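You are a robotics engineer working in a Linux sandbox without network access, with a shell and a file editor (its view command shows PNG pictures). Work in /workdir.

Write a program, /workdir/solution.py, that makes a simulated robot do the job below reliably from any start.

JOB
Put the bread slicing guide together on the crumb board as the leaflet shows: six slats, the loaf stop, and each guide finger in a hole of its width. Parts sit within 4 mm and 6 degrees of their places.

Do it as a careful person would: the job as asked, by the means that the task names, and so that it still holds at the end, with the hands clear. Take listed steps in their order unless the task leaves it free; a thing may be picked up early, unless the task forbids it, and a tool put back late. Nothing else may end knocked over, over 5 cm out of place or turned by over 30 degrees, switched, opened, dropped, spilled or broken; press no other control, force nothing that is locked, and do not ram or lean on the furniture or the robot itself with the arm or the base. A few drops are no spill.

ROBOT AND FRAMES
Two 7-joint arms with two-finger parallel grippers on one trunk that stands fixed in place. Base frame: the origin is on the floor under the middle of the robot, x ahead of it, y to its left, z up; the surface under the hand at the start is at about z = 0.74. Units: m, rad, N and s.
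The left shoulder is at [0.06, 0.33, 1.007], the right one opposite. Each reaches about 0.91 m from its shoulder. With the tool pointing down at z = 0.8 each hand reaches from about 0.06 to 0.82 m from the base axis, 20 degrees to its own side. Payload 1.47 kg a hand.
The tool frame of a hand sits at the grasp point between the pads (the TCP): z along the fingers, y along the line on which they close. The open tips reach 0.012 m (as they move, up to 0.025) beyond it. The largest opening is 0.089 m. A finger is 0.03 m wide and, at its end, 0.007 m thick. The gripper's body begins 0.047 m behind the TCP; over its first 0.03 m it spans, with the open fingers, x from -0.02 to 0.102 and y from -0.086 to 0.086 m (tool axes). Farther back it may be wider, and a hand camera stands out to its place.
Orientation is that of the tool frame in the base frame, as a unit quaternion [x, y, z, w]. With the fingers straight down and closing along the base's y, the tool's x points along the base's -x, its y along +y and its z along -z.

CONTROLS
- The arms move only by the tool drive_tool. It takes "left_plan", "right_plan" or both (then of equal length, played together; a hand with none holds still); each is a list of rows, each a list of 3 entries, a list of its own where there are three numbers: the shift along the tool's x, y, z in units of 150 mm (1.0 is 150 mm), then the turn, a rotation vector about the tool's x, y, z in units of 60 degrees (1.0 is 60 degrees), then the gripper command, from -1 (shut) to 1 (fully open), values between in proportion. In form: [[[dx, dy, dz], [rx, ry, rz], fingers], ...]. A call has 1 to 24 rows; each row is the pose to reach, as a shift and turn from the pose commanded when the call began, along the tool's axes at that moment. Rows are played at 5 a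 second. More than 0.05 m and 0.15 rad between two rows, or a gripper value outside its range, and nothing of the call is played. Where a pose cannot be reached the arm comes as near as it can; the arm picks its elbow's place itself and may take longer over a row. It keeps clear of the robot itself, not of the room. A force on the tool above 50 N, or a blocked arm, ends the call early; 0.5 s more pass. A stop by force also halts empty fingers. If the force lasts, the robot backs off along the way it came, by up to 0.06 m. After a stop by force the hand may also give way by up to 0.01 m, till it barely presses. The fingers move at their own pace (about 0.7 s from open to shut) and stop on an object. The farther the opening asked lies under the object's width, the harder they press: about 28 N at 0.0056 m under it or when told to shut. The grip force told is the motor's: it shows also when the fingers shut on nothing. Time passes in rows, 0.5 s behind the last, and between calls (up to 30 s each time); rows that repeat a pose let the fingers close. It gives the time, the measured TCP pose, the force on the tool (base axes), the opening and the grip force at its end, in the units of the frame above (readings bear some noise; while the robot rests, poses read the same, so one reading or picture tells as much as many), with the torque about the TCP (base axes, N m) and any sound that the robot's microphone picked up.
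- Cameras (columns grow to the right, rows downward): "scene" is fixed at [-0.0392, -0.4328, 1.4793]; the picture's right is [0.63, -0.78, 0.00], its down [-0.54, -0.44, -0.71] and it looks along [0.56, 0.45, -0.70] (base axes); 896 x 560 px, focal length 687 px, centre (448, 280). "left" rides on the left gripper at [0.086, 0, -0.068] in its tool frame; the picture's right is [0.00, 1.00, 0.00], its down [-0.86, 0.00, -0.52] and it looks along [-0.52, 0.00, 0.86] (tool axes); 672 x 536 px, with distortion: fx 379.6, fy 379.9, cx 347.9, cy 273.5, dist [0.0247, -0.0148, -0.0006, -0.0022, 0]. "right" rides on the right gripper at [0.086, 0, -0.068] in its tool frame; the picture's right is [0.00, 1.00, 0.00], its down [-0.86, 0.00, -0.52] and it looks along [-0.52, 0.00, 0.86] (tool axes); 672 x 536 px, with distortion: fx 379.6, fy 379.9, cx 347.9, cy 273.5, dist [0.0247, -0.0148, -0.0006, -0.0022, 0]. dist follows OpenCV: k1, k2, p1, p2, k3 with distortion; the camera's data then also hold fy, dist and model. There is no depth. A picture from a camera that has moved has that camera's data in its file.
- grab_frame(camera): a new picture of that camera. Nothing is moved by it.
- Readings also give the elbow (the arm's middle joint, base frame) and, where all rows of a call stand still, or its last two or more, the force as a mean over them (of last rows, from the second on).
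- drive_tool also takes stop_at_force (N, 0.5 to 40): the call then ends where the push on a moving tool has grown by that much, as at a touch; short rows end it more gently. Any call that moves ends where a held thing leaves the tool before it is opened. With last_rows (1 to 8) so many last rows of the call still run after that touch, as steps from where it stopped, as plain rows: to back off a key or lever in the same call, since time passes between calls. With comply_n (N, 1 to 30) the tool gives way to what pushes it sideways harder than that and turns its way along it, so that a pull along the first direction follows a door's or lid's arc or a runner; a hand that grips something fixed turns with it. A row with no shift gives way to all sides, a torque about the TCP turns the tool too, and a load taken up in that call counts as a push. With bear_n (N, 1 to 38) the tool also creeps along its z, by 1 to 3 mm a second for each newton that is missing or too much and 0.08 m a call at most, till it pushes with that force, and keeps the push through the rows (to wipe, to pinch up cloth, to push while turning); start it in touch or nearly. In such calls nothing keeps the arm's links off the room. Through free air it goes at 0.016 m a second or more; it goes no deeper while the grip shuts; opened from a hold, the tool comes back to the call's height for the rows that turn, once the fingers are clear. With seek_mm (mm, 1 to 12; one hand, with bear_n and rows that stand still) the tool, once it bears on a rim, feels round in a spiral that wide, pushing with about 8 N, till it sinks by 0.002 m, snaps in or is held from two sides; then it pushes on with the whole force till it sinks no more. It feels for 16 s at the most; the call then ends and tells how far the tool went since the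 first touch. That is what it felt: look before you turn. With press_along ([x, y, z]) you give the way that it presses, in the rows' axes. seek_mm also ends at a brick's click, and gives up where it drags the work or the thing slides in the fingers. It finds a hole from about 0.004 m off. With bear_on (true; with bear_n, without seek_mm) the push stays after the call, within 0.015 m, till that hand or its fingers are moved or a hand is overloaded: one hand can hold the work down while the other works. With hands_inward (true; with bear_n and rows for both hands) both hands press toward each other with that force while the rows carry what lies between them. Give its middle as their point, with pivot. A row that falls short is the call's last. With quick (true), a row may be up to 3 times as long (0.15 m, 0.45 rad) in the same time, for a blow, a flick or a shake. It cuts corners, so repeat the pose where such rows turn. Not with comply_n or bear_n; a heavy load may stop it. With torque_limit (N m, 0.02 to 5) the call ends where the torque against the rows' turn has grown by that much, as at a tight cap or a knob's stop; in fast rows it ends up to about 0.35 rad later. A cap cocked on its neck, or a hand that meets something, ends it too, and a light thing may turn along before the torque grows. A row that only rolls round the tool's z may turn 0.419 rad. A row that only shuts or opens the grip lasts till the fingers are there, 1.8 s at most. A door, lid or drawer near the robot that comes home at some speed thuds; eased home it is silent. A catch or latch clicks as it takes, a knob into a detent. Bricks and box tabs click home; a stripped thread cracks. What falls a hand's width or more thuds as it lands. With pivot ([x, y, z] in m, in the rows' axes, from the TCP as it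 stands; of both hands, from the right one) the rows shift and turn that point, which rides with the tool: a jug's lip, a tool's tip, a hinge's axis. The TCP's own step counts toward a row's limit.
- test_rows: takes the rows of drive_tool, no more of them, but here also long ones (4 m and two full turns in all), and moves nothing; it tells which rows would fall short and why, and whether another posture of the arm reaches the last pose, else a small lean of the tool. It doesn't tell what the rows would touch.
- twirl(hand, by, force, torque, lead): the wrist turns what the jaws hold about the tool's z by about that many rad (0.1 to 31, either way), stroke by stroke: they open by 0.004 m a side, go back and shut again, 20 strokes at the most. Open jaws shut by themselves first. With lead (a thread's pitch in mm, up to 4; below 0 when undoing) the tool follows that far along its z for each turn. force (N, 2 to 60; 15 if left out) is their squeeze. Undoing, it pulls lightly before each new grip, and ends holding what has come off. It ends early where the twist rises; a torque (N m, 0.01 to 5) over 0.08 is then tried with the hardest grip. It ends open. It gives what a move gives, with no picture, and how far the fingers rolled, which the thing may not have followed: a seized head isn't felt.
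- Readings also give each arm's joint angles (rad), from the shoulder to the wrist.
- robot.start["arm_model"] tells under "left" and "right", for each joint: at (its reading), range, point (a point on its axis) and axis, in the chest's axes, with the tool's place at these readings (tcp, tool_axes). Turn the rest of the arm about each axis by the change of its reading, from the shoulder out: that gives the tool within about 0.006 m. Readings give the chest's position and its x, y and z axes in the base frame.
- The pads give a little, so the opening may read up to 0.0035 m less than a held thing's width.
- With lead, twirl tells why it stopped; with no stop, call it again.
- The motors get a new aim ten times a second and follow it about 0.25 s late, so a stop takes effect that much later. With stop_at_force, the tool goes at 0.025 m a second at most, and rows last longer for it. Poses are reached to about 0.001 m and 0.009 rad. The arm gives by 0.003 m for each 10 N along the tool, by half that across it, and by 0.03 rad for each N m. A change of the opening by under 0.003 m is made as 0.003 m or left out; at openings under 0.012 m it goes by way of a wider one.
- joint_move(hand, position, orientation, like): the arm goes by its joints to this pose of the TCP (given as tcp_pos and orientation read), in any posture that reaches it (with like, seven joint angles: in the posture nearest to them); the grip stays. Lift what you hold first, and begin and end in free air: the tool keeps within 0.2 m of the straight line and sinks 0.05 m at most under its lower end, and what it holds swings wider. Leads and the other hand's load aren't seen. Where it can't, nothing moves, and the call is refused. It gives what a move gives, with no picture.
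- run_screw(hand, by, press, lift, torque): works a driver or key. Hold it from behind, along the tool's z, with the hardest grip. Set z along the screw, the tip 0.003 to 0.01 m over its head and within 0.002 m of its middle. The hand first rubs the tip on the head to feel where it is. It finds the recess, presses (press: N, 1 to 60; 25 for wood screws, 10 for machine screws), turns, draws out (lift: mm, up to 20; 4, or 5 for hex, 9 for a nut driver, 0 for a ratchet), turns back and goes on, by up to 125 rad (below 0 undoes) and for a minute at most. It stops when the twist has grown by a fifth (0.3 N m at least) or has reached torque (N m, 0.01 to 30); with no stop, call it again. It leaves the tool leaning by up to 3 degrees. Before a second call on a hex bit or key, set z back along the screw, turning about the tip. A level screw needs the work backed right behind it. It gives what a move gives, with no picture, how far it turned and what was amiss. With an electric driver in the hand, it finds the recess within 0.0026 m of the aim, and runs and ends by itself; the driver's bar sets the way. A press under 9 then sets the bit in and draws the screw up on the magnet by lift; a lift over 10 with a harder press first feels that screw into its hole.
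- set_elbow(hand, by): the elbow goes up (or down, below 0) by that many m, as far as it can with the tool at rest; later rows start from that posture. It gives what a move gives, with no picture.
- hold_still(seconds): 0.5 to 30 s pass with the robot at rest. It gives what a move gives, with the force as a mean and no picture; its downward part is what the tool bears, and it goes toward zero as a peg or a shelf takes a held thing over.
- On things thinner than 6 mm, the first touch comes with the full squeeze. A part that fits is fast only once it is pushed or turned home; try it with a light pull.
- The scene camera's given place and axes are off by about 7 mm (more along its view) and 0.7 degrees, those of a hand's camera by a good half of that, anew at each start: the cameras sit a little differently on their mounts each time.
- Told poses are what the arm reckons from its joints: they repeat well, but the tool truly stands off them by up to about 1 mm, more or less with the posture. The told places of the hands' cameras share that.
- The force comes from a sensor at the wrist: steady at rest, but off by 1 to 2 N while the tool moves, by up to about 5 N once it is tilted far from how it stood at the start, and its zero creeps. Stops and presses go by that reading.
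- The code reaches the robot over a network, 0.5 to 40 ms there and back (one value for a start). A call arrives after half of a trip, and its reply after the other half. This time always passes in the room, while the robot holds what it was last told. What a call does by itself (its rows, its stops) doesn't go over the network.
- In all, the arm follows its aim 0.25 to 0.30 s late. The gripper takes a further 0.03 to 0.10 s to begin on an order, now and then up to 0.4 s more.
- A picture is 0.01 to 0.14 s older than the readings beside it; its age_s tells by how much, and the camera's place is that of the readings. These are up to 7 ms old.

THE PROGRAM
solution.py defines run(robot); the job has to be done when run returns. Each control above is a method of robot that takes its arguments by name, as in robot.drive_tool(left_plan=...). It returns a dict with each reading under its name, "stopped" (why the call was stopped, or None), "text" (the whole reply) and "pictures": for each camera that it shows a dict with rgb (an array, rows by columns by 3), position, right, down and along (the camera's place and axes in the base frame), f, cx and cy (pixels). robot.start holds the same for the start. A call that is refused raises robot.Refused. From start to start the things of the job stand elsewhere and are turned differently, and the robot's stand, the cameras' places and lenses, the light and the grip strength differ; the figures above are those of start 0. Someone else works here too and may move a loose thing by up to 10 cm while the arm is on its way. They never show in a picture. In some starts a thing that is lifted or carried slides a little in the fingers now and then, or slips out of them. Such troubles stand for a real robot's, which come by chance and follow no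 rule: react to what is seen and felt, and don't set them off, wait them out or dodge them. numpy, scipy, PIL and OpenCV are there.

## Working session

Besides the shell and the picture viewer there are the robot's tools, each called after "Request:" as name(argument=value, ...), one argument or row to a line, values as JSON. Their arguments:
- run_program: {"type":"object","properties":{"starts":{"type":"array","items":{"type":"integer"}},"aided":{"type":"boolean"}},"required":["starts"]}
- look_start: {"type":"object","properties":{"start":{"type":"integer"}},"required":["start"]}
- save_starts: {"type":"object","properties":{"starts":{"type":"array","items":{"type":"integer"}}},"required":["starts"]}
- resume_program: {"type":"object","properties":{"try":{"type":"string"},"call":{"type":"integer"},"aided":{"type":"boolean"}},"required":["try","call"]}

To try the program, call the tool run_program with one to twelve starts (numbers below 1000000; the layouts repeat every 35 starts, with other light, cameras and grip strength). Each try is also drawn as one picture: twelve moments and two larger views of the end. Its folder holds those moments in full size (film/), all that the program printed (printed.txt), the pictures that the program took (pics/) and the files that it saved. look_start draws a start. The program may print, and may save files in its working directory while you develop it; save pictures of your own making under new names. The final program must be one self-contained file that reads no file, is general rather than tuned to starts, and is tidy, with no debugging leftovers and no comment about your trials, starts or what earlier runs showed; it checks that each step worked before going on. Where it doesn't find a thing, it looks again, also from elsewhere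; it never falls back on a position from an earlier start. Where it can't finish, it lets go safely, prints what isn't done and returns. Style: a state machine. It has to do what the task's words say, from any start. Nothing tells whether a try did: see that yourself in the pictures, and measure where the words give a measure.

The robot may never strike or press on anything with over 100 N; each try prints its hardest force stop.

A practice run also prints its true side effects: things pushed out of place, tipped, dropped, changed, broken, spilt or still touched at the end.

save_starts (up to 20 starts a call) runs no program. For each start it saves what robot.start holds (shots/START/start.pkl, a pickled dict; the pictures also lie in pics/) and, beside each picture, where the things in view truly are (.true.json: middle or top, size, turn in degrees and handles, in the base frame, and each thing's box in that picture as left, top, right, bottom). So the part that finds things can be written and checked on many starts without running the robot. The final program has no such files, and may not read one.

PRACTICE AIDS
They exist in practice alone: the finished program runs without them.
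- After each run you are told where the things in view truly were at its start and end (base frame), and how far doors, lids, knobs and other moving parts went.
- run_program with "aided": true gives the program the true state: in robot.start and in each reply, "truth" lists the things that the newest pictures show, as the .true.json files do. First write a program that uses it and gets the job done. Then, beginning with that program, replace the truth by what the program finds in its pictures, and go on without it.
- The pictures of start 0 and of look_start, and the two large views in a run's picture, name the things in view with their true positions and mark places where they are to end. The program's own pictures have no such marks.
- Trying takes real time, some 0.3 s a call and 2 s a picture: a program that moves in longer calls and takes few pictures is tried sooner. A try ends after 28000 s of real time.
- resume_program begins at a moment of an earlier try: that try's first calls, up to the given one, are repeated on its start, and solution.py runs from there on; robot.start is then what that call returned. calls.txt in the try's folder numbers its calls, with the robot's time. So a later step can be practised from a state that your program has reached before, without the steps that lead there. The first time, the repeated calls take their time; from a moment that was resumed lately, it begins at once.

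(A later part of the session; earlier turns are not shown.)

```bash
cd /workdir && ls && wc -l src/*.py && cat build.sh && cat src/p1*.py src/p2*.py
```

```text
a.txt
b.txt
ba.py
bak
build.sh
cal0.pkl
cals.pkl
col.py
cols.npy
drop.py
e1.py
ed.py
exp1.py
explib.py
g.py
inhand.pkl
jams.py
leaflets.pkl
lf.py
mkresume.py
mock.py
mont.py
o0.txt
o1.txt
off.py
pics
runs
seated.pkl
seated2.pkl
shots
show.sh
slides.py
solution.py
src
start0
summ.py
survey.py
t1.py
t10.py
t11.py
t12.py
t13.py
t14.py
t15.py
t16.py
t17.py
t18.py
t19.py
t2.py
t20.py
t21.py
t22.py
t23.py
t24.py
t25.py
t26.py
t27.py
t28.py
t29.py
t3.py
t30.py
t31.py
t32.py
t4.py
t5.py
t6.py
t7.py
t8.py
t9.py
tri.py
vis0.py
   122 src/dev.py
    35 src/exp_survey.py
   150 src/p1_geom.py
   242 src/p2_models.py
   368 src/p3_vision.py
   219 src/p4_scene.py
   403 src/p5_plan.py
   192 src/p6_hand.py
   320 src/p7_job.py
  2051 total
#!/bin/bash
# build.sh [final | extra dev file]
cd /workdir
if [ "$1" = final ]; then cat src/p[0-9]*.py > solution.py; else cat src/p[0-9]*.py src/dev.py $1 > solution.py; fi
python -c "import ast;ast.parse(open('solution.py').read())" && wc -l solution.py
"""Puts the bread slicing guide together: slats, loaf stop, then the two rows of guide fingers.

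The hand cameras find the things and are calibrated on the board. A planner chooses hand and grasp
for each part, and a state machine (class Job) fetches, seats and checks one part after the other.
Lengths are in m, angles in rad, and poses are 4 x 4 matrices in the base frame unless named otherwise.
"""
import contextlib
import functools
import itertools
from collections import namedtuple

import cv2
import numpy as np
from scipy.optimize import linear_sum_assignment
from scipy.spatial.transform import Rotation


# ---------------------------------------------------------------- geometry

UP = np.array([0.0, 0.0, 1.0])
SIGNS = np.array(list(itertools.product((-1, 1), repeat=3)))


def pose(shift=(0, 0, 0), turn=(0, 0, 0)):
    """Pose, or stack of poses, from a shift and a rotation vector."""
    shift, turn = np.broadcast_arrays(np.asarray(shift, float), np.asarray(turn, float))
    result = np.zeros(shift.shape[:-1] + (4, 4))
    rotations = Rotation.from_rotvec(turn.reshape(-1, 3).copy()).as_matrix()
    result[..., :3, :3] = rotations.reshape(shift.shape + (3,))
    result[..., :3, 3] = shift
    result[..., 3, 3] = 1
    return result


def frame(x_axis, y_axis, z_axis, origin):
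    columns = np.stack(np.broadcast_arrays(x_axis, y_axis, z_axis, origin), -1)
    result = np.zeros(columns.shape[:-2] + (4, 4))
    result[..., :3, :] = columns
    result[..., 3, 3] = 1
    return result


def invert(poses):
    result = np.zeros_like(poses)
    result[..., :3, :3] = np.swapaxes(poses[..., :3, :3], -1, -2)
    result[..., :3, 3:] = -result[..., :3, :3] @ poses[..., :3, 3:]
    result[..., 3, 3] = 1
    return result


def carry(place, points):
    return points @ place[:3, :3].T + place[:3, 3]


def shifted(poses, shift):
    return pose(shift) @ poses


def turn_of(poses):
    return Rotation.from_matrix(poses[..., :3, :3]).as_rotvec()


def difference(first, second):
    """Distance and angle between two poses."""
    step = invert(first) @ second
    return length(step[..., :3, 3]), length(turn_of(step))


def length(vectors):
    return np.linalg.norm(vectors, axis=-1)


def unit(vectors):
    return vectors / np.maximum(length(vectors)[..., None], 1e-12)


def dot(first, second):
    return (first * second).sum(-1)


def wrap(angle):
    return (angle + np.pi) % (2 * np.pi) - np.pi


class Boxes(namedtuple("Boxes", "poses halves colours")):
    """A set of boxes: their poses, half sizes and colour classes."""

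    @staticmethod
    def join(sets):
        return Boxes(*(np.concatenate(field) for field in zip(*sets)))

    @staticmethod
    def spanning(spans, colour):
        """Boxes along the axes, each given as (x0, x1, y0, y1, z0, z1)."""
        spans = np.reshape(spans, (-1, 3, 2))
        return Boxes(pose(spans.mean(2)), np.ptp(spans, axis=2) / 2, np.full(len(spans), colour))

    def at(self, place):
        return self._replace(poses=place @ self.poses)

    def grown(self, margin):
        return self._replace(halves=self.halves + margin)

    def entries(self, origin, targets):
        """Where the rays to the targets enter each box: 1 is at the target, infinity is a miss."""
        inverse = invert(self.poses)
        start = (inverse[:, :3, :3] @ origin + inverse[:, :3, 3])[:, None]
        way = (targets - origin) @ self.poses[:, :3, :3]
        way[np.abs(way) < 1e-9] = 1e-9
        middle, half = -start / way, self.halves[:, None] / np.abs(way)
        enter, leave = (middle - half).max(2), (middle + half).min(2)
        return np.where((enter < leave) & (leave > 0), enter, np.inf).T

    def gaps(self, poses, halves, enough=0.03):
        """Least gap from these boxes to others, whose poses may be stacked in any shape."""
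        shape = poses.shape[:-2]
        halves = np.broadcast_to(halves, shape + (3,)).reshape(-1, 3)
        poses = poses.reshape(-1, 4, 4)
        least = np.full(len(poses), enough)
        radii = length(halves)
        for inverse, own in zip(invert(self.poses), self.halves):
            centres = carry(inverse, poses[:, :3, 3])
            near = np.flatnonzero(length(np.maximum(np.abs(centres) - own, 0)) - radii < least)
            if len(near):
                gap = separation(own, centres[near], inverse[:3, :3] @ poses[near, :3, :3], halves[near])
                least[near] = np.minimum(least[near], gap)
        return least.reshape(shape)

    def clearance(self, body, places):
        """Least gap from these boxes to a body of boxes, for each of its places."""
        return self.gaps(places[..., None, :, :] @ body.poses, body.halves).min(-1)

    def lowest(self, places):
        """Height of the lowest corner, for each of the places."""
        poses = places[..., None, :, :] @ self.poses
        return (poses[..., 2, 3] - dot(np.abs(poses[..., 2, :3]), self.halves)).min(-1)


def separation(own, centres, rotations, halves):
    """Widest gap along the separating axes between a box at the origin and each of some others."""
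    sizes = np.abs(rotations)
    first = np.abs(centres) - own - (sizes @ halves[..., None])[..., 0]
    second = np.abs((centres[:, None] @ rotations)[:, 0]) - own @ sizes - halves
    a, b = [1, 2, 0], [2, 0, 1]
    apart = np.abs(centres[:, b, None] * rotations[:, a] - centres[:, a, None] * rotations[:, b])
    taken = (own[a, None] * sizes[:, b] + own[b, None] * sizes[:, a]
             + halves[:, None, a] * sizes[:, :, b] + halves[:, None, b] * sizes[:, :, a])
    sine = np.sqrt(np.maximum(1 - rotations ** 2, 0))
    crossed = np.where(sine > 0.05, (apart - taken) / np.maximum(sine, 0.05), -1)
    return np.maximum(np.maximum(first, second).max(1), crossed.max((1, 2)))


# ---------------------------------------------------------------- the things

TABLE_Z = 0.74
UNSEEN, BLUE, BROWN, WOOD, PALE, BLACK, MOTLEY = range(7)


class Kind:
    """Shape and colour of a sort of thing, in a frame at its middle.

    Its outline is a box, with the edges of its two z faces chamfered and the others slightly so.
    """

    def __init__(self, name, size, colour, chamfer=0.0, spans=None):
        self.name, self.colour = name, colour
        self.half = np.array(size) / 2
        self.long_axis = self.half.argmax()
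        cuts = chamfer * np.array([(1, 1, 0), (0.3, 0, 1), (0, 0.3, 1)])
        self.corners = np.vstack([SIGNS * (self.half - cut) for cut in cuts])
        self.core = np.array(list(itertools.product(*(
            np.linspace(0.0035 - half, half - 0.0035, min(int(half / 0.0059) + 1, 12)) for half in self.half))))
        self.boxes = Boxes.spanning(spans or np.stack([-self.half, self.half], 1), colour)
        turns = pose(turn=np.pi * np.vstack([np.zeros(3), np.eye(3)]))
        square = size[0] == size[1]
        self.symmetries = np.vstack([turns, turns @ pose(turn=UP * np.pi / 2)]) if square else turns

    def resting(self, axis=2):
        """Its pose over a spot of the table when that one of its axes is upright, and its half sizes then."""
        rotation = np.roll(np.eye(3), 2 - axis, 0)
        half = rotation @ self.half
        return frame(*rotation.T, UP * half[2]), half

    def levelled(self, place):
        """The pose at which it rests on the table, if this one is close to it; else the pose as it is."""
        axis = np.abs(place[2, :3]).argmax()
        tilt = np.cross(place[:3, axis] * np.sign(place[2, axis]), UP)
        level = frame(*(pose(turn=tilt) @ place)[:3, :3].T, [*place[:2, 3], TABLE_Z + self.half[axis]])
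        return level if length(carry(level, self.corners) - carry(place, self.corners)).max() < 0.004 else place

    def on_table(self, place):
        """Whether it rests on the table with a whole face."""
        return np.sort(carry(place, SIGNS * self.half)[:, 2])[3] < TABLE_Z + 0.003

    def rolled(self, place):
        """The poses, turned about its long axis, at which one of its other axes lies level."""
        along = place[:3, self.long_axis]
        others = np.delete(place[:3, :3], self.long_axis, 1).T
        angles = np.arctan2(-others[:, 2], np.cross(along, others)[:, 2])
        return place @ pose(turn=np.outer(angles, np.eye(3)[self.long_axis]))


SLAT = Kind("slat", (0.024, 0.135, 0.012), BROWN, 0.002)
STOP = Kind("loaf stop", (0.012, 0.135, 0.080), BROWN, 0.002)
NARROW = Kind("narrow guide finger", (0.012, 0.012, 0.105), WOOD, 0.0015)
MEDIUM = Kind("medium guide finger", (0.018, 0.012, 0.105), WOOD, 0.0015)
WIDE = Kind("wide guide finger", (0.026, 0.012, 0.105), WOOD, 0.0015)
FINGERS = (NARROW, MEDIUM, WIDE)
RACK = Kind("rack", (0.176, 0.092, 0.028), PALE)
BOARD = Kind("crumb board", (0.280, 0.184, 0.032), WOOD, spans=[
    (-0.14, 0.14, 0.060, 0.092, -0.016, 0.016), (-0.14, 0.14, -0.092, -0.060, -0.016, 0.016),
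    (-0.14, -0.13, -0.06, 0.06, -0.016, 0.004), (0.13, 0.14, -0.06, 0.06, -0.016, 0.004),
    (-0.13, 0.13, -0.06, 0.06, -0.016, -0.008)])
LEAFLET = Kind("leaflet", (0.020, 0.420, 0.300), MOTLEY)
LEAFLET_FOOT = Kind("leaflet's foot", (0.200, 0.420, 0.006), PALE)
LEAFLET_ON_FOOT = pose((-0.1, 0, 0), (0, np.radians(28), 0)) @ pose((0.01, 0, 0.15))
PARTS = {STOP: 1, SLAT: 6, WIDE: 4, MEDIUM: 4, NARROW: 4}

# The board's seats, in its own frame; the loaf stop is at its -x end.
PLAY = 0.0004
STOP_X, STOP_FLOOR = -0.119, -0.006
NOTCH_XS, NOTCH_FLOOR, RAIL_Y = (-0.088, -0.049, -0.010, 0.029, 0.068, 0.107), 0.004, 0.060
HOLES = ((-0.101, NARROW), (-0.085, NARROW), (-0.066, MEDIUM), (-0.044, MEDIUM), (-0.018, WIDE), (0.012, WIDE))
HOLE_Y, HOLE_FLOOR = 0.080, -0.006
RACK_HOLES, RACK_FLOOR = list(itertools.product((-0.06, 0.0, 0.06), (-0.028, 0.028))), -0.008


class Thing:
    """Something on the table. A part also knows the seat that it sits in, if any."""

    def __init__(self, kind, place, seat=None):
        self.kind, self.pose, self.seat = kind, place, seat

    @property
    def boxes(self):
        return self.kind.boxes.at(self.pose)

    @property
    def position(self):
        return self.pose[:3, 3]


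class Seat:
    """A place for a part: in the board (with its step of the leaflet), in a rack or on the table.

    The part stands there with the given axis upright, on a floor that lies some depth under the holder's top.
    Seats with the same hold allow the same grasps.
    """

    def __init__(self, holder, kind, floor, step=None, axis=2):
        self.holder, self.kind, self.floor, self.step = holder, kind, floor, step
        self.local = floor @ kind.resting(axis)[0]
        self.depth = max(holder.kind.half[2] - floor[2, 3], 0)
        self.hold = kind, axis, step is not None and kind in FINGERS

    @property
    def pose(self):
        return self.holder.pose @ self.local

    def holds(self, part, laxity=1):
        """Whether a part's pose is that of this seat, well within what the job allows, or within some times that."""
        distances, angles = difference(self.pose, part.pose @ part.kind.symmetries)
        return part.kind is self.kind and distances[0] < laxity * 0.003 and angles.min() < laxity * np.radians(5)


def board_seats(board):
    seats = [Seat(board, SLAT, pose((x, 0, NOTCH_FLOOR)), step=2) for x in NOTCH_XS]
    seats.append(Seat(board, STOP, pose((STOP_X, 0, STOP_FLOOR)), step=3))
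    for step, side in ((4, 1), (5, -1)):
        seats += [Seat(board, kind, pose((x, side * HOLE_Y, HOLE_FLOOR)), step) for x, kind in HOLES]
    return seats


def board_edges():
    """The edges of the rails' top faces."""
    end, side = BOARD.half[:2]
    lines = [((-end, side), (end, side)), ((end, side), (end, RAIL_Y)), ((-end, RAIL_Y), (-end, side))]
    for x, kind in HOLES:
        dx, dy = kind.half[:2] + PLAY
        ring = [(x - dx, HOLE_Y - dy), (x + dx, HOLE_Y - dy), (x + dx, HOLE_Y + dy), (x - dx, HOLE_Y + dy)]
        lines += zip(ring, ring[1:] + ring[:1])
    for x, kind in [(STOP_X, STOP)] + [(x, SLAT) for x in NOTCH_XS]:
        dx, dy = kind.half[:2] + PLAY
        notch = [(x + dx, RAIL_Y), (x + dx, dy), (x - dx, dy), (x - dx, RAIL_Y)]
        lines += zip(notch, notch[1:])
    lines = np.concatenate([np.array(lines), np.full((len(lines), 2, 1), BOARD.half[2])], 2)
    lines = np.concatenate([lines, lines[:, ::-1] * [1, -1, 1]])
    return along_lines(lines[:, 0], lines[:, 1], 0.004)


def along_lines(starts, ends, spacing):
    """Evenly spread points inside some line segments, with the direction and the number of the line at each."""
    counts = np.maximum((length(ends - starts) / spacing).astype(int), 1)
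    line = np.repeat(np.arange(len(counts)), counts)
    share = np.concatenate([np.arange(1, count + 1) / (count + 1) for count in counts])
    return starts[line] + share[:, None] * (ends - starts)[line], unit(ends - starts)[line], line


BOARD_EDGES = board_edges()
TABLE = Thing(Kind("table", (3.0, 3.0, 0.1), BLUE), pose(UP * (TABLE_Z - 0.05)))
NO_BOXES = Boxes(np.zeros((0, 4, 4)), np.zeros((0, 3)), np.zeros(0, int))


# ---------------------------------------------------------------- the robot's body

MAX_OPENING = 0.089
PAD_HALF_WIDTH, PAD_LENGTH = 0.015, 0.039
CAMERA_PITCH = np.radians(31.12)
UPPER_ARM, FOREARM = np.hypot(0.293, 0.0525), np.hypot(0.3425, 0.0775)
UPPER_ARM_BEND, FOREARM_BEND = np.arctan2(0.0525, 0.293), np.arctan2(0.0775, 0.3425)
WRIST_OFFSET, WRIST_TO_TCP = 0.076, 0.247
MAX_STRETCH, MAX_ROLL = 0.645, 2.95
FOREARM_HALF = np.array([0.05, 0.08, 0.11])
FINGERS_DOWN = pose(turn=(0, np.pi, 0))
PALM = Boxes.spanning([(-0.022, 0.031, -0.051, 0.051, -0.075, -0.047),
                       (-0.034, 0.037, -0.051, 0.051, -0.150, -0.075),
                       (-0.056, -0.030, -0.022, 0.022, -0.119, -0.077),
                       (0.037, 0.085, -0.006, 0.006, -0.122, -0.083),
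                       (-0.043, 0.043, -0.043, 0.043, -0.290, -0.150)], BLACK)
SHOULDER = Boxes.spanning([(-0.11, 0.11, -0.11, 0.11, -0.3, 0.35)], PALE)
CAMERA_HOUSING = Boxes(pose([(0.093, 0, -0.080)], (0, -CAMERA_PITCH, 0)), np.full((1, 3), 0.0135), np.array([BLACK]))


def tip_of(opening):
    """How far the fingertips stand out beyond the TCP; they swing on links."""
    return np.sqrt(0.055 ** 2 - (opening / 2 - 0.009) ** 2) - 0.030


def jaw_boxes(opening):
    """Pads (the first two boxes), finger backs and links, in the tool frame."""
    inner, tip = opening / 2, tip_of(opening)
    swing = np.arcsin((inner - 0.009) / 0.055)
    pivot, joint = np.array([0, 0.035, -0.091]), np.array([0, inner + 0.009, tip - 0.046])
    knee = pivot + 0.051 * np.array([0, np.sin(swing + 0.40), np.cos(swing + 0.40)])
    sets = [Boxes.spanning([(-0.0155, 0.0155, inner, inner + 0.007, tip - PAD_LENGTH, tip)], BLACK),
            Boxes.spanning([(-0.008, 0.008, inner, inner + 0.013, tip - 0.045, tip - 0.009)], BLACK)]
    for start, end, half_width in ((joint, np.array([0, 0.02, -0.076]), 0.014), (joint, knee, 0.012), (knee, pivot, 0.007)):
        way = unit(end - start)
        place = frame([1, 0, 0], np.cross(way, [1, 0, 0]), way, (start + end) / 2)
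        half = np.array([[half_width, 0.007, length(end - start) / 2 + 0.005]])
        sets.append(Boxes(place[None], half, np.array([BLACK])))
    return Boxes.join([boxes.at(side) for boxes in sets for side in (np.eye(4), pose(turn=UP * np.pi))])


def hand_boxes(opening):
    """The whole hand, in the tool frame, with some room round all that lies behind the fingers."""
    jaws = jaw_boxes(opening)
    return Boxes.join([jaws.grown(np.repeat([0, 0.001], [4, 6])[:, None]), PALM.grown(0.003), CAMERA_HOUSING.grown(0.003)])


def tool_pose(position, heading, lean=0.0):
    """Tool pose with the camera toward the heading, and the fingers leaning that way from straight down."""
    return pose(position, UP * (heading + np.pi)) @ FINGERS_DOWN @ pose(turn=np.multiply.outer(lean, (0, 1, 0)))


class Posture:
    """The arm with its elbow up, at a stack of tool poses."""

    def __init__(self, shoulder, tools):
        axis = tools[..., :3, 2]
        flange = tools[..., :3, 3] - WRIST_TO_TCP * axis
        forearm = unit(flange - shoulder)
        for _ in range(6):
            offset = unit(forearm - dot(forearm, axis)[..., None] * axis)
            self.wrist = flange - WRIST_OFFSET * offset
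            span = self.wrist - shoulder
            self.stretch = length(span)
            ahead = unit(span * [1, 1, 0])
            rise = np.arcsin(span[..., 2] / self.stretch)
            upper = rise + corner_angle(UPPER_ARM, self.stretch, FOREARM)
            lower = rise - corner_angle(FOREARM, self.stretch, UPPER_ARM) - FOREARM_BEND
            forearm = np.cos(lower)[..., None] * ahead + np.sin(lower)[..., None] * UP
        hinge = unit(np.cross(forearm, axis))
        self.forearm = frame(np.cross(hinge, forearm), hinge, forearm, self.wrist - 0.06 * forearm)
        self.heading = np.arctan2(ahead[..., 1], ahead[..., 0])
        self.lean = np.pi / 2 - upper - UPPER_ARM_BEND
        self.fold = upper + UPPER_ARM_BEND - lower
        self.bend = np.arccos(np.clip(dot(forearm, axis), -1, 1))
        self.roll = np.arctan2(dot(offset, tools[..., :3, 1]), dot(offset, tools[..., :3, 0]))

    def reachable(self, slack=0.0):
        """Whether the arm gets there, with a slack from 0 to 1 left to the limits of its joints."""
        return ((self.stretch < MAX_STRETCH - 0.004 * slack) & (self.stretch > 0.2)
                & (np.abs(self.roll) < MAX_ROLL - 0.15 * slack) & (self.bend > 0.2 + 0.1 * slack) & (self.bend < 2.2))

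    def joints(self, side):
        """Joint angles of the left (side 1) or right (side -1) arm."""
        return [float(angle) for angle in (-side * self.heading, self.lean, 0, self.fold, 0, self.bend, side * self.roll)]


def corner_angle(first, second, opposite):
    return np.arccos(np.clip((first ** 2 + second ** 2 - opposite ** 2) / (2 * first * second), -1, 1))
```

```bash
cd /workdir && cat src/p3*.py
```

```text
# ---------------------------------------------------------------- pictures

TABLE_TINT = np.array([-0.20, 0.17])
Edges = namedtuple("Edges", "points pixels normals weights sought")
FLAT = np.array([0.01, 0.01, 0.0004, 0.002, 0.002, 0.1])
FREE = np.array([0.01, 0.01, 0.01, 0.1, 0.1, 0.1])
ENOUGH_EDGES = 21


class Fit(namedtuple("Fit", "pose agreeing sought")):
    """A measured pose, with the weight of the edges that agree with it and of all that should be in view."""

    @property
    def share(self):
        return self.agreeing / max(self.sought, 1)

    @property
    def support(self):
        """Like the share, but less where few edges are in view."""
        return self.agreeing / max(self.sought, ENOUGH_EDGES)


def told_camera(picture):
    place = frame(picture["right"], picture["down"], picture["along"], picture["position"])
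    return pose(place[:3, 3], turn_of(place))


def sample(image, pixels, interpolation=cv2.INTER_LINEAR):
    pixels = pixels.astype(np.float32)
    return cv2.remap(image, pixels[..., 0], pixels[..., 1], interpolation)


class Shot:
    """A picture of a hand camera, with a colour class for each pixel. Boxes on the tool hide a part of it."""

    def __init__(self, hand, picture, hidden):
        self.hand, self.hidden = hand, hidden
        self.told = told_camera(picture)
        self.tool = self.told @ invert(hand.told_mount)
        self.focal = np.array([picture["f"], picture.get("fy", picture["f"])])
        self.centre = np.array([picture["cx"], picture["cy"]]) - 0.5
        self.distortion = picture.get("dist", np.zeros(5))
        self.image = np.asarray(picture["rgb"], np.float32)
        self.classify()

    @property
    def camera(self):
        return self.told @ self.hand.mount_error

    def pixels(self, points):
        """Pixels of points given in the camera's frame."""
        flat = points[..., :2] / np.maximum(points[..., 2:], 1e-3)
        x, y = np.moveaxis(np.clip(flat, -3, 3), -1, 0)
        k1, k2, p1, p2, k3 = self.distortion
        square = np.minimum(x * x + y * y, 1.6)
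        radial = 1 + square * (k1 + square * (k2 + square * k3))
        bent = np.stack([x * radial + 2 * p1 * x * y + p2 * (square + 2 * x * x),
                         y * radial + 2 * p2 * x * y + p1 * (square + 2 * y * y)], -1)
        return bent * self.focal + self.centre

    def project(self, points):
        return self.pixels(carry(invert(self.camera), points))

    def classes_at(self, points):
        framed = np.pad(self.classes, 1)
        pixels = np.clip(self.project(points) + 1.5, 0, np.array(framed.shape[::-1]) - 1).astype(int)
        return framed[pixels[..., 1], pixels[..., 0]]

    def outline_mask(self, boxes):
        mask = np.zeros(self.image.shape[:2], np.uint8)
        for place, half in zip(boxes.poses, boxes.halves):
            corners = np.round(self.project(carry(place, SIGNS * half))).astype(np.int32)
            cv2.fillConvexPoly(mask, cv2.convexHull(corners), 1)
        return mask

    def classify(self):
        """Colour classes, judged against the table's blue so that the camera's cast drops out."""
        self.mask = self.outline_mask(self.hidden.at(self.tool))
        smooth = cv2.GaussianBlur(self.image, (0, 0), 1.0) + 4
        tint = np.log(smooth[..., ::2] / smooth[..., 1:2])
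        light = smooth[..., 1]
        usable = ((self.mask == 0) & (light > 50))[::4, ::4]
        tints, lights = tint[::4, ::4][usable], light[::4, ::4][usable]
        if self.hand.table_tint is None:
            self.hand.table_tint = tints[np.argsort(tints[:, 1] - tints[:, 0])[int(0.9 * len(tints))]]
        table = length(tints - self.hand.table_tint) < 0.08
        if table.mean() > 0.1:
            self.hand.table_tint, self.hand.table_light = np.median(tints[table], 0), np.median(lights[table])
        red, blue = np.moveaxis(tint - self.hand.table_tint + TABLE_TINT, -1, 0)
        light = light / self.hand.table_light
        classes = np.where(light > 0.6, PALE, BLACK).astype(np.uint8)
        classes[blue < -0.15] = WOOD
        classes[(red > 0.025) & (red + 0.75 * blue > -0.005) & (light < 1.35)] = BROWN
        clipped = cv2.dilate((smooth.max(2) > 250).astype(np.uint8), np.ones((7, 7), np.uint8))
        classes[(blue - red > 0.2) & (light < 2) & (clipped == 0)] = BLUE
        classes[self.mask > 0] = UNSEEN
        self.classes = classes

    def agreement(self, kind, place, blockers):
        """Share of the points in a thing that show its colour, of those in plain view; 1 if too few are."""
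        points = carry(place, kind.core)
        classes = self.classes_at(points)
        clear = ~np.isin(classes, (UNSEEN, BLACK)) & (blockers.grown(0.002).entries(self.camera[:3, 3], points) > 1).all(1)
        return np.mean(classes[clear] == kind.colour) if clear.mean() > 0.25 else 1.0

    def votes(self, points, colour, known):
        """For each point, how much this picture speaks for an unknown thing of that colour there; 0 if it is hidden."""
        classes = self.classes_at(points)
        entries = known.grown(np.where(known.colours == colour, 0.0015, -0.001)[:, None]).entries(self.camera[:3, 3], points)
        explained = np.isin(known.colours[entries.argmin(1)], (colour, MOTLEY)) & np.isfinite(entries.min(1))
        votes = np.where(classes == colour, np.where(explained, 0.1, 1), -1.5)
        return votes * (entries.min(1) > 1) * ~np.isin(classes, (UNSEEN, BLACK))

    def find_edges(self, kind, place, blockers, reach):
        """Looks for a thing's edges within reach (pixels) of where its pose puts them.

        Each edge in view has about the same weight, however many points it has.
        """
        eye = self.camera[:3, 3]
        points, ways, lines, outward = edge_points(kind, carry(invert(place), eye))
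        pixels = self.project(carry(place, points))
        tangents = unit(self.project(carry(place, points + 0.001 * ways)) - pixels)
        normals = tangents[:, ::-1] * [-1, 1]
        normals *= np.sign(dot(self.project(carry(place, points + 0.001 * outward)) - pixels, normals))[:, None]
        border = reach + 4
        clear = ((pixels > border) & (pixels < np.array(self.image.shape[1::-1]) - border)).all(1)
        for step in (-3, 0, 3):
            clear &= sample(self.mask, (pixels + step * normals)[None], cv2.INTER_NEAREST)[0] == 0
        if len(blockers.poses):
            entries = blockers.grown(0.0005).entries(eye, carry(place, points + 0.001 * outward))
            clear &= entries.min(1) > 0.995
            if kind not in (BOARD, RACK):
                behind = entries.argmin(1)
                clear &= np.isinf(entries.min(1)) | (blockers.colours[behind] != kind.colour)
        points, lines, pixels, normals, tangents = (field[clear] for field in (points, lines, pixels, normals, tangents))
        if not len(points):
            return Edges(points, pixels, normals, np.zeros(0), 0)
        offsets, found = self.strongest_steps(kind, pixels, normals, tangents, reach)
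        weights = np.minimum(8 / np.bincount(lines)[lines], 1)
        pixels = pixels + offsets[:, None] * normals
        return Edges(points[found], pixels[found], normals[found], weights[found], weights.sum())

    def strongest_steps(self, kind, pixels, normals, tangents, reach):
        """Along each normal, the offset of the best step out of the thing's colour."""
        steps = np.arange(-reach - 2.5, reach + 2.6, 0.5)
        line = pixels[:, None] + steps[:, None] * normals[:, None]
        profile = sum(sample(self.image, line + side * tangents[:, None]) for side in (-1, 0, 1)) / 3
        own = sample(self.classes, line, cv2.INTER_NEAREST) == kind.colour
        change = profile[:, 5:-3] - profile[:, 3:-5]
        inside, outside = own[:, :-8], own[:, 8:]
        if kind in (BOARD, RACK):
            slope, belief = -change[..., :2].mean(2), 0.3 + 0.7 * inside
        else:
            slope, belief = length(change), (0.3 + 0.7 * inside) * (1 - 0.9 * outside)
        strength = slope / np.sqrt(profile[:, 4:-4].mean(2) + 10) * belief
        peaks = (slope[:, 1:-1] >= slope[:, 2:]) & (slope[:, 1:-1] > slope[:, :-2])
        scores = np.minimum(strength[:, 1:-1], 2.5) * peaks * np.exp(-0.5 * (steps[5:-5] / reach) ** 2)
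        rows, best = np.arange(len(pixels)), scores.argmax(1)
        before, peak, after = (slope[rows, best + step] for step in range(3))
        fraction = 0.25 * (before - after) / np.minimum(before - 2 * peak + after, -1e-6)
        return steps[5:-5][best] + fraction, scores.max(1) > 0.35


def edge_points(kind, eye):
    """Points on the edges by which a thing is measured from this eye, as along_lines gives them, and the ways out."""
    if kind in (BOARD, RACK):
        ring = np.array([(1, 1, 1), (1, -1, 1), (-1, -1, 1), (-1, 1, 1)]) * kind.half
        points, ways, lines = BOARD_EDGES if kind is BOARD else along_lines(ring, np.roll(ring, -1, 0), 0.005)
        return points, ways, lines, np.cross(UP, ways)
    ahead = unit(-eye)
    across = unit(np.cross(ahead, np.eye(3)[np.abs(ahead).argmin()]))
    rays = (kind.corners - eye) @ np.stack([across, np.cross(ahead, across), ahead], 1)
    flat = (rays[:, :2] / np.maximum(rays[:, 2:], 1e-3)).astype(np.float32)
    ring = kind.corners[cv2.convexHull(flat, returnPoints=False)[:, 0]]
    spans = np.roll(ring, -1, 0) - ring
    long = length(spans) > 0.005
    spacing = np.clip(length(spans[long]) / 12, 0.0015, 0.025 * max(length(eye), 0.08))
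    points, ways, lines = along_lines(ring[long], (ring + spans)[long], spacing)
    outward = unit(np.cross(ways, points - eye))
    return points, ways, lines, outward * np.sign(dot(outward, points))[:, None]


def adjust(kind, shots, blockers, place_of, camera_of, spread, reaches):
    """Finds the unknowns that lay a thing's edges on those of the pictures.

    place_of(x) and camera_of(x, shot) give the poses for the unknowns x, which are expected within their
    spread of zero. Gives x and the fit.
    """
    x = np.zeros(len(spread))
    nudges = np.diag(spread * 1e-3)
    for reach in reaches:
        edges = [shot.find_edges(kind, shot.camera @ invert(camera_of(x, shot)) @ place_of(x),
                                 blockers, reach) for shot in shots]

        def misses(x):
            place = place_of(x)
            return np.concatenate([
                dot(shot.pixels(carry(invert(camera_of(x, shot)) @ place, points)) - pixels, normals)
                for shot, (points, pixels, normals, *_) in zip(shots, edges)])

        miss = misses(x)
        slopes = np.stack([misses(x + nudge) - miss for nudge in nudges], 1) * 1e3
        step = np.zeros(len(x))
        for scale in np.maximum(reach * np.array([1, 0.5, 0.3, 0.2, 0.2]), 0.4):
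            weights = 0.15 / (scale ** 2 + (miss + slopes @ step) ** 2)
            step = -np.linalg.solve(slopes.T @ (slopes * weights[:, None]) + np.eye(len(x)),
                                    slopes.T @ (weights * miss) + x / spread)
        x = x + step * spread
    agreeing = np.concatenate([edge.weights for edge in edges]) @ (np.abs(misses(x)) < 1.2)
    return x, Fit(place_of(x), agreeing, sum(edge.sought for edge in edges))


def measure(kind, guess, shots, blockers, spread=FLAT, reaches=(8, 5, 3, 2), pivot=None):
    """A thing's pose near a guess. The spread is along the pivot's axes, or else the base axes at its middle."""
    pivot = pose(guess[:3, 3]) if pivot is None else pivot
    relative = invert(pivot) @ guess

    def place_of(x):
        return pivot @ pose(x[:3], x[3:]) @ relative

    return adjust(kind, shots, blockers, place_of, lambda x, shot: shot.camera, spread, reaches)[1]


def calibration(hands, guess, shots):
    """Fits the board's pose and the mounts of the hand cameras to pictures of the board from all round.

    Gives the board's fit and the error of each mount.
    """
    spread = np.concatenate([FLAT] + [[0.004] * 3 + [0.012] * 3] * len(hands)
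                            + [[0.0004] * 3 + [0.0008] * 3] * len(shots))

    def part(x, index):
        return pose(x[6 * index:6 * index + 3], x[6 * index + 3:6 * index + 6])

    def camera_of(x, shot):
        return shot.told @ part(x, 1 + len(hands) + shots.index(shot)) @ part(x, 1 + hands.index(shot.hand))

    x, fit = adjust(BOARD, shots, NO_BOXES, lambda x: guess @ part(x, 0), camera_of, spread, (14, 10, 6, 4, 2, 2))
    return fit, [part(x, 1 + index) for index in range(len(hands))]


class Chart:
    """What some pictures show at each cell of a grid over the table."""

    CELL = 0.004
    XS, YS = np.arange(0.16, 1.16, CELL), np.arange(-0.84, 0.84, CELL)

    def __init__(self, shots):
        self.shots = shots
        self.grid = np.stack(np.meshgrid(self.XS, self.YS, TABLE_Z, indexing="ij"), -1)[:, :, 0]
        self.layers = {}
        blue = cv2.morphologyEx(self.bare(0).astype(np.uint8), cv2.MORPH_OPEN, np.ones((12, 12), np.uint8))
        self.table = np.zeros(blue.shape, np.float32)
        if blue.any():
            cv2.fillConvexPoly(self.table, cv2.convexHull(cv2.findNonZero(blue)), 1)
        self.near_table = cv2.dilate(self.table, np.ones((11, 11), np.uint8))

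    def count(self, height, *colours):
        """In how many pictures each cell, at this height over the table, shows one of the colours."""
        if height not in self.layers:
            self.layers[height] = np.array([shot.classes_at(self.grid + UP * height) for shot in self.shots])
        return np.isin(self.layers[height], colours).sum(0).astype(np.float32)

    def share(self, height, colours, others):
        own = self.count(height, *colours)
        return self.near_table * own / (own + self.count(height, *others) + 0.2)

    def bare(self, height):
        """Cells through which some picture sees the table."""
        return np.minimum(self.count(height, BLUE), 1)

    def empty(self, height):
        """Cells that are bare or lie beyond the table's edges."""
        return np.maximum(self.bare(height), 0.8 * (1 - self.table))

    def outside(self, place, half):
        """Cells that a rectangle leaves free."""
        return (np.abs(carry(invert(place), self.grid)[..., :2]) > half[:2]).any(-1)

    def roomy_spots(self, radius):
        """Evenly spread points of the table that lie at least that far from its edges."""
        inner = cv2.distanceTransform(np.pad(self.table, 1).astype(np.uint8), cv2.DIST_L2, 3)[1:-1, 1:-1]
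        return self.grid[::10, ::10][inner[::10, ::10] * self.CELL > radius]

    def scan(self, half, inside, around, yaws, band=0.012, strictness=1):
        """Yields the poses of rectangles on the table, by how well they fit the maps for inside and rim."""
        size = int((length(half[:2]) + 2 * band) / self.CELL) + 1
        dx, dy = np.mgrid[-size:size + 1, -size:size + 1] * self.CELL
        best, best_yaw = np.zeros(inside.shape, np.float32), np.zeros(inside.shape)
        for yaw in yaws:
            out = np.maximum(np.abs(dx * np.cos(yaw) + dy * np.sin(yaw)) - half[0],
                             np.abs(dy * np.cos(yaw) - dx * np.sin(yaw)) - half[1])
            filled, rimmed = (
                cv2.filter2D(image, -1, (kernel / kernel.sum()).astype(np.float32), borderType=cv2.BORDER_CONSTANT)
                for image, kernel in ((inside, out < 0), (around, (out > 0.002) & (out < 0.002 + band))))
            score = filled ** strictness * rimmed
            best_yaw[score > best] = yaw
            best = np.maximum(best, score)
        while best.max() > 0.3:
            cell = np.unravel_index(best.argmax(), best.shape)
            place = pose(self.grid[cell], UP * best_yaw[cell])
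            yield place
            best *= self.outside(place, half + 0.012)


class Space:
    """The space over the table, in cells, without those through which some picture sees the table."""

    HEIGHTS = np.arange(0.002, 0.15, Chart.CELL)

    def __init__(self, chart):
        self.shots, self.random = chart.shots, np.random.default_rng(0)
        self.corner = chart.grid[0, 0] + UP * self.HEIGHTS[0]
        self.scores = np.zeros(chart.table.shape + self.HEIGHTS.shape, np.float32)
        self.points = (chart.grid[chart.near_table > 0][:, None] + self.HEIGHTS[:, None] * UP).reshape(-1, 3)
        for shot in self.shots:
            self.points = self.points[shot.classes_at(self.points) != BLUE]
        self.classes = np.array([shot.classes_at(self.points) for shot in self.shots])
        self.traces = self.points[:0]

    def cells(self, points):
        indices = np.clip((points - self.corner) / Chart.CELL + 0.5, 0, np.array(self.scores.shape) - 1).astype(int)
        return tuple(np.moveaxis(indices, -1, 0))

    def trace(self, colour, known):
        """Scores the cells by what speaks for a thing of that colour besides the known ones."""
        counts = (self.classes == colour).sum(0)
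        points = self.points[counts >= 2]
        points = points[known.gaps(pose(points), np.zeros(3), enough=0.001) > 0]
        votes = np.array([shot.votes(points, colour, known) for shot in self.shots])
        scores = votes.sum(0) / ((votes != 0).sum(0) + 1)
        self.scores[:] = -0.5
        self.scores[self.cells(self.points[(counts == 1) & ((self.classes != UNSEEN).sum(0) == 1)])] = 0.3
        self.scores[self.cells(points)] = scores
        self.traces = points[scores > 0.35]

    def rule_out(self, kind, place):
        """Keeps later searches away from this pose."""
        near = (np.abs(carry(invert(place), self.traces)) < kind.half + 0.008).all(1)
        self.scores[self.cells(self.traces[near])] = 0
        self.traces = self.traces[~near]

    def search(self, kind, level):
        """The pose at which a thing best fills the traced cells, by ever finer random steps; None if it fills too few.

        With level, only poses are tried at which it rests on the table with a face.
        """
        if len(self.traces) < 12:
            return None
        if level:
            spots = self.random.choice(self.traces, 1500) * [1, 1, 0] + UP * TABLE_Z
            floors = pose(spots, np.outer(self.random.uniform(0, np.pi, len(spots)), UP))
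            poses = np.concatenate([floors @ kind.resting(axis)[0] for axis in range(3)])
        else:
            poses = pose(self.random.choice(self.traces, 12000), Rotation.random(12000, self.random).as_rotvec())
        for spread in np.geomspace(1, 0.1, 9):
            points = kind.core @ np.swapaxes(poses[:, :3, :3], 1, 2) + poses[:, None, :3, 3]
            scores = self.scores[self.cells(points)].mean(1) - 10 * np.maximum(TABLE_Z - points[..., 2].min(1), 0)
            best = poses[np.argsort(-scores)[:60]]
            shifts, turns = spread * self.random.normal(size=(2, 20, len(best), 3))
            if level:
                upright = np.abs(best[:, 2, :3])
                shifts, turns = shifts * (1 - upright), turns * upright
            steps = pose(shifts * (0.003 + 0.2 * kind.half), turns * (0.06 + 3 * kind.half))
            poses = np.concatenate([best, (best @ steps).reshape(-1, 4, 4)])
        return best[0] if scores.max() > 0.1 else None
```

```bash
cd /workdir && cat src/p4*.py
```

```text
# ---------------------------------------------------------------- what stands where

class Setback(Exception):
    """A step did not go as planned."""


ALL_YAWS = np.radians(np.arange(0, 180, 4))
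IN_SEAT = np.array([0.0005, 0.0005, 0.0003, 0.003, 0.003, 0.01])
PERCHED = np.array([0.0006, 0.0006, 0.005, 0.05, 0.005, 0.01])
PERCHED_FINGER = np.array([0.0006, 0.0006, 0.005, 0.005, 0.005, 0.01])
AT_REST = np.array([0.001, 0.001, 0.003, 0.01, 0.01, 0.02])


class Scene:
    """All that is known of the things on the table."""

    def __init__(self):
        self.board = Thing(BOARD, np.eye(4))
        self.seats = board_seats(self.board)
        self.fixtures, self.racks, self.holes, self.parts = [], [], [], []
        self.chart, self.suspects = None, []

    def boxes(self, *left_out):
        things = [self.board] + self.fixtures + self.racks + self.parts
        return Boxes.join([NO_BOXES] + [thing.boxes for thing in things if thing not in left_out])

    def obstacles(self, hand, *left_out):
        """What a hand has to keep clear of, while the other one waits at home."""
        waiting = [PALM.grown(0.04).at(hand.partner.home), SHOULDER.at(pose(hand.partner.shoulder))]
        return Boxes.join([self.boxes(*left_out), TABLE.boxes] + waiting)

    def is_empty(self, seat):
        return all(part.seat is None or length(part.seat.pose[:2, 3] - seat.pose[:2, 3]) > 0.005 for part in self.parts)

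    def open_seats(self):
        return list(filter(self.is_empty, self.seats))

    def due_step(self):
        """The leaflet's first unfinished step."""
        return min((seat.step for seat in self.open_seats()), default=None)

    def due_seats(self):
        """The open seats of the step that is due. A row of fingers grows without gaps."""
        open_seats, step = self.open_seats(), self.due_step()
        row = [seat for seat in self.seats if seat.step == step]
        taken = [index for index, seat in enumerate(row) if seat not in open_seats]
        return [seat for index, seat in enumerate(row) if seat in open_seats and (
            seat.kind not in FINGERS or not taken or index - 1 in taken or index + 1 in taken)]

    def spare_parts(self):
        return [part for part in self.parts if part.seat not in self.seats]

    def strays(self):
        """Loose parts that do not rest squarely on the table, or lie where they could get hemmed in."""
        return [part for part in self.parts if part.seat is None
                and (not part.kind.on_table(part.pose) or self.is_cramped(part.kind, part.pose))]

    def is_cramped(self, kind, place):
        """Whether a finger lies so near the board that the growing rows may keep the hands from it."""
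        return kind in FINGERS and abs(place[2, 2]) < 0.5 and self.board.boxes.gaps(place, kind.half, enough=1.0) < 0.07

    def missing(self):
        return [kind for kind, count in PARTS.items() if sum(part.kind is kind for part in self.parts) < count]

    def move(self, thing, place):
        """Takes note of a thing's pose; what sits in it goes along."""
        for part in self.parts:
            if part.seat and part.seat.holder is thing:
                part.pose = place @ invert(thing.pose) @ part.pose
        thing.pose = place

    def update(self, thing, shots, spread=FLAT, extra=NO_BOXES):
        """Measures a thing again near where it was, and takes note if most of its edges in view agree. Gives the fit."""
        guess, blockers = thing.kind.levelled(thing.pose), Boxes.join([self.boxes(thing), extra])
        fit = max((measure(thing.kind, guess, shots, blockers, spread, reaches) for reaches in ((4, 3, 2), (8, 5, 3, 2))),
                  key=lambda fit: fit.support)
        if fit.share > 0.66:
            self.move(thing, fit.pose)
        return fit

    def shows(self, part, shots, share=0.6):
        """Whether the pictures show a part's colour where it should be."""
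        blockers = self.boxes(part)
        return min(shot.agreement(part.kind, part.pose, blockers) for shot in shots) > share

    def review(self, shots):
        """Checks all that is known against new pictures, forgets what is not there, and looks for what is missing."""
        self.chart, self.suspects = Chart(shots), []
        self.find_board(shots)
        self.parts = [part for part in self.parts if part.seat]
        free = self.chart.outside(self.board.pose, BOARD.half)
        free &= self.find_leaflet(free)
        self.find_racks(shots, free)
        self.parts = [part for part in self.parts if part.seat.holder in [self.board] + self.racks]
        self.parts = [part for part in self.parts if self.is_seated(part, shots)]
        self.find_in_racks(shots)
        if self.missing():
            space = Space(self.chart)
            for colour in (BROWN, WOOD):
                self.find_loose(colour, space, shots)
            self.find_covered(shots)

    # ---- board, leaflet and racks

    @staticmethod
    def board_guesses(chart):
        """Rough poses of the board, with either end ahead."""
        stance, half = BOARD.resting()
        top = 2 * half[2]
        for spot in chart.scan(half, chart.share(top, (WOOD, BROWN), (BLUE,)), chart.empty(top), ALL_YAWS):
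            return [spot @ stance @ pose(turn=UP * yaw) for yaw in (0, np.pi)]
        raise Setback("the crumb board is not to be seen")

    def find_board(self, shots):
        seated = Boxes.join([NO_BOXES] + [part.kind.boxes.at(part.seat.local) for part in self.parts if part.seat in self.seats])
        fits = []
        for guess in [self.board.pose] + self.board_guesses(self.chart):
            for reaches in ((12, 8, 5), (5, 3, 2)):
                fit = measure(BOARD, BOARD.levelled(guess), shots, seated.at(guess), reaches=reaches)
                guess = fit.pose
            fits.append(fit)
            if fit.support > 0.85:
                break
        best = max(fits, key=lambda fit: fit.support)
        if best.support < 0.7:
            raise Setback("the crumb board cannot be made out")
        self.move(self.board, best.pose)

    def find_leaflet(self, free):
        """Finds the leaflet by the front of its foot; gives the cells that it leaves free."""
        chart, half = self.chart, LEAFLET_FOOT.half
        front = half * [0.5, 1, 1]
        solid = chart.near_table * free * (1 - chart.bare(0)) * np.minimum(chart.count(0, PALE, WOOD, BROWN) + 0.9, 1)
        for spot in itertools.islice(chart.scan(front, solid, chart.bare(0), np.radians(np.arange(-30, 31, 2)), 0.02, 4), 1):
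            foot = spot @ pose(half - front)
            self.fixtures = [Thing(LEAFLET_FOOT, foot), Thing(LEAFLET, foot @ LEAFLET_ON_FOOT)]
        if not self.fixtures:
            raise Setback("the leaflet is not to be seen")
        return chart.outside(self.fixtures[0].pose @ pose((half[0], 0, 0)), half * [2, 1, 1])

    def find_racks(self, shots, free):
        chart, (stance, half) = self.chart, RACK.resting()
        self.racks = [rack for rack in self.racks if self.update(rack, shots).support > 0.66]
        self.holes = [hole for hole in self.holes if hole.holder in self.racks]
        for rack in self.racks:
            free = free & chart.outside(rack.pose, half + 0.01)
        inside = free * chart.share(2 * half[2], (PALE,), (BLUE,))
        for spot in itertools.islice(chart.scan(half, inside, chart.empty(2 * half[2]), ALL_YAWS), 4):
            fit = measure(RACK, spot @ stance, shots, self.boxes())
            if fit.support > 0.6:
                self.racks.append(Thing(RACK, fit.pose))
                self.holes += [Seat(self.racks[-1], NARROW, pose((x, y, RACK_FLOOR))) for x, y in RACK_HOLES]

    # ---- parts

    def is_seated(self, part, shots):
        """Checks that a part sits in its seat and has not come to rest higher up; by colour where its edges are faint."""
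        place, spread = part.seat.pose, PERCHED_FINGER if part.kind in FINGERS else PERCHED
        fit = measure(part.kind, place, shots, self.boxes(part), spread, (12, 8, 5, 3, 2), place)
        if fit.support > 0.45:
            part.pose = fit.pose
        likely = fit.support > 0.45 or fit.sought < ENOUGH_EDGES
        return part.seat.holds(part) and (fit.support > 0.66 or likely and self.shows(part, shots))

    def find_covered(self, shots):
        """Looks in the board's seats for missing parts, now that it is known what lies over them."""
        for seat in self.open_seats():
            part = Thing(seat.kind, seat.pose, seat)
            if seat.kind in self.missing() and self.is_seated(part, shots):
                self.parts.append(part)

    def find_in_racks(self, shots):
        """Looks for fingers that stand in the racks, and tells their widths apart by their edges."""
        blockers = self.boxes()
        holes = [hole for hole in filter(self.is_empty, self.holes)
                 if min(shot.agreement(NARROW, hole.pose, blockers) for shot in shots) > 0.6]
        for hole in holes:
            others = Boxes.join([blockers] + [NARROW.boxes.at(other.pose) for other in holes if other is not hole])
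            fits = {kind: measure(kind, hole.pose, shots, others, IN_SEAT, (3, 2)) for kind in FINGERS}
            kind = max(FINGERS, key=lambda kind: fits[kind].support)
            if fits[kind].support > 0.6 and kind in self.missing():
                self.parts.append(Thing(kind, fits[kind].pose, Seat(hole.holder, kind, hole.floor)))

    def find_loose(self, colour, space, shots):
        """Looks for the missing parts of one colour, however they lie. Notes spots that need a closer look."""
        changed, doubts = True, 0
        while doubts < 3 and any(kind.colour == colour for kind in self.missing()):
            if changed:
                space.trace(colour, self.boxes())
            results = []
            for level in (True, False):
                if all(support < 0.85 for support, _ in results):
                    guesses = [(kind, space.search(kind, level)) for kind in self.missing() if kind.colour == colour]
                    results += [self.try_part(kind, guess, shots) for kind, guess in guesses if guess is not None]
            if not results:
                return
            support, part = max(results, key=lambda result: result[0])
            changed = support > 0.6
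            if changed:
                seated = [Thing(seat.kind, seat.pose, seat) for seat in self.open_seats() if seat.holds(part, laxity=3)]
                self.parts.append(next((other for other in seated if self.is_seated(other, shots)), part))
            else:
                self.suspects.append(part.position)
                space.rule_out(part.kind, part.pose)
                doubts += 1

    def try_part(self, kind, guess, shots):
        """The part that fits the pictures best near a guess, with its support; none if it would float or not show."""
        blockers, results = self.boxes(), [(0.0, Thing(kind, guess))]
        for start in [guess, *kind.rolled(guess)]:
            fit = measure(kind, start, shots, blockers, FREE, (10, 6, 4, 3, 2))
            if kind.on_table(kind.levelled(fit.pose)):
                fit = measure(kind, kind.levelled(fit.pose), shots, blockers, FLAT, (4, 2))
            part = Thing(kind, fit.pose)
            if (kind.on_table(fit.pose) or blockers.gaps(fit.pose, kind.half) < 0.004) and self.shows(part, shots):
                results.append((fit.support, part))
        return max(results, key=lambda result: result[0])
```

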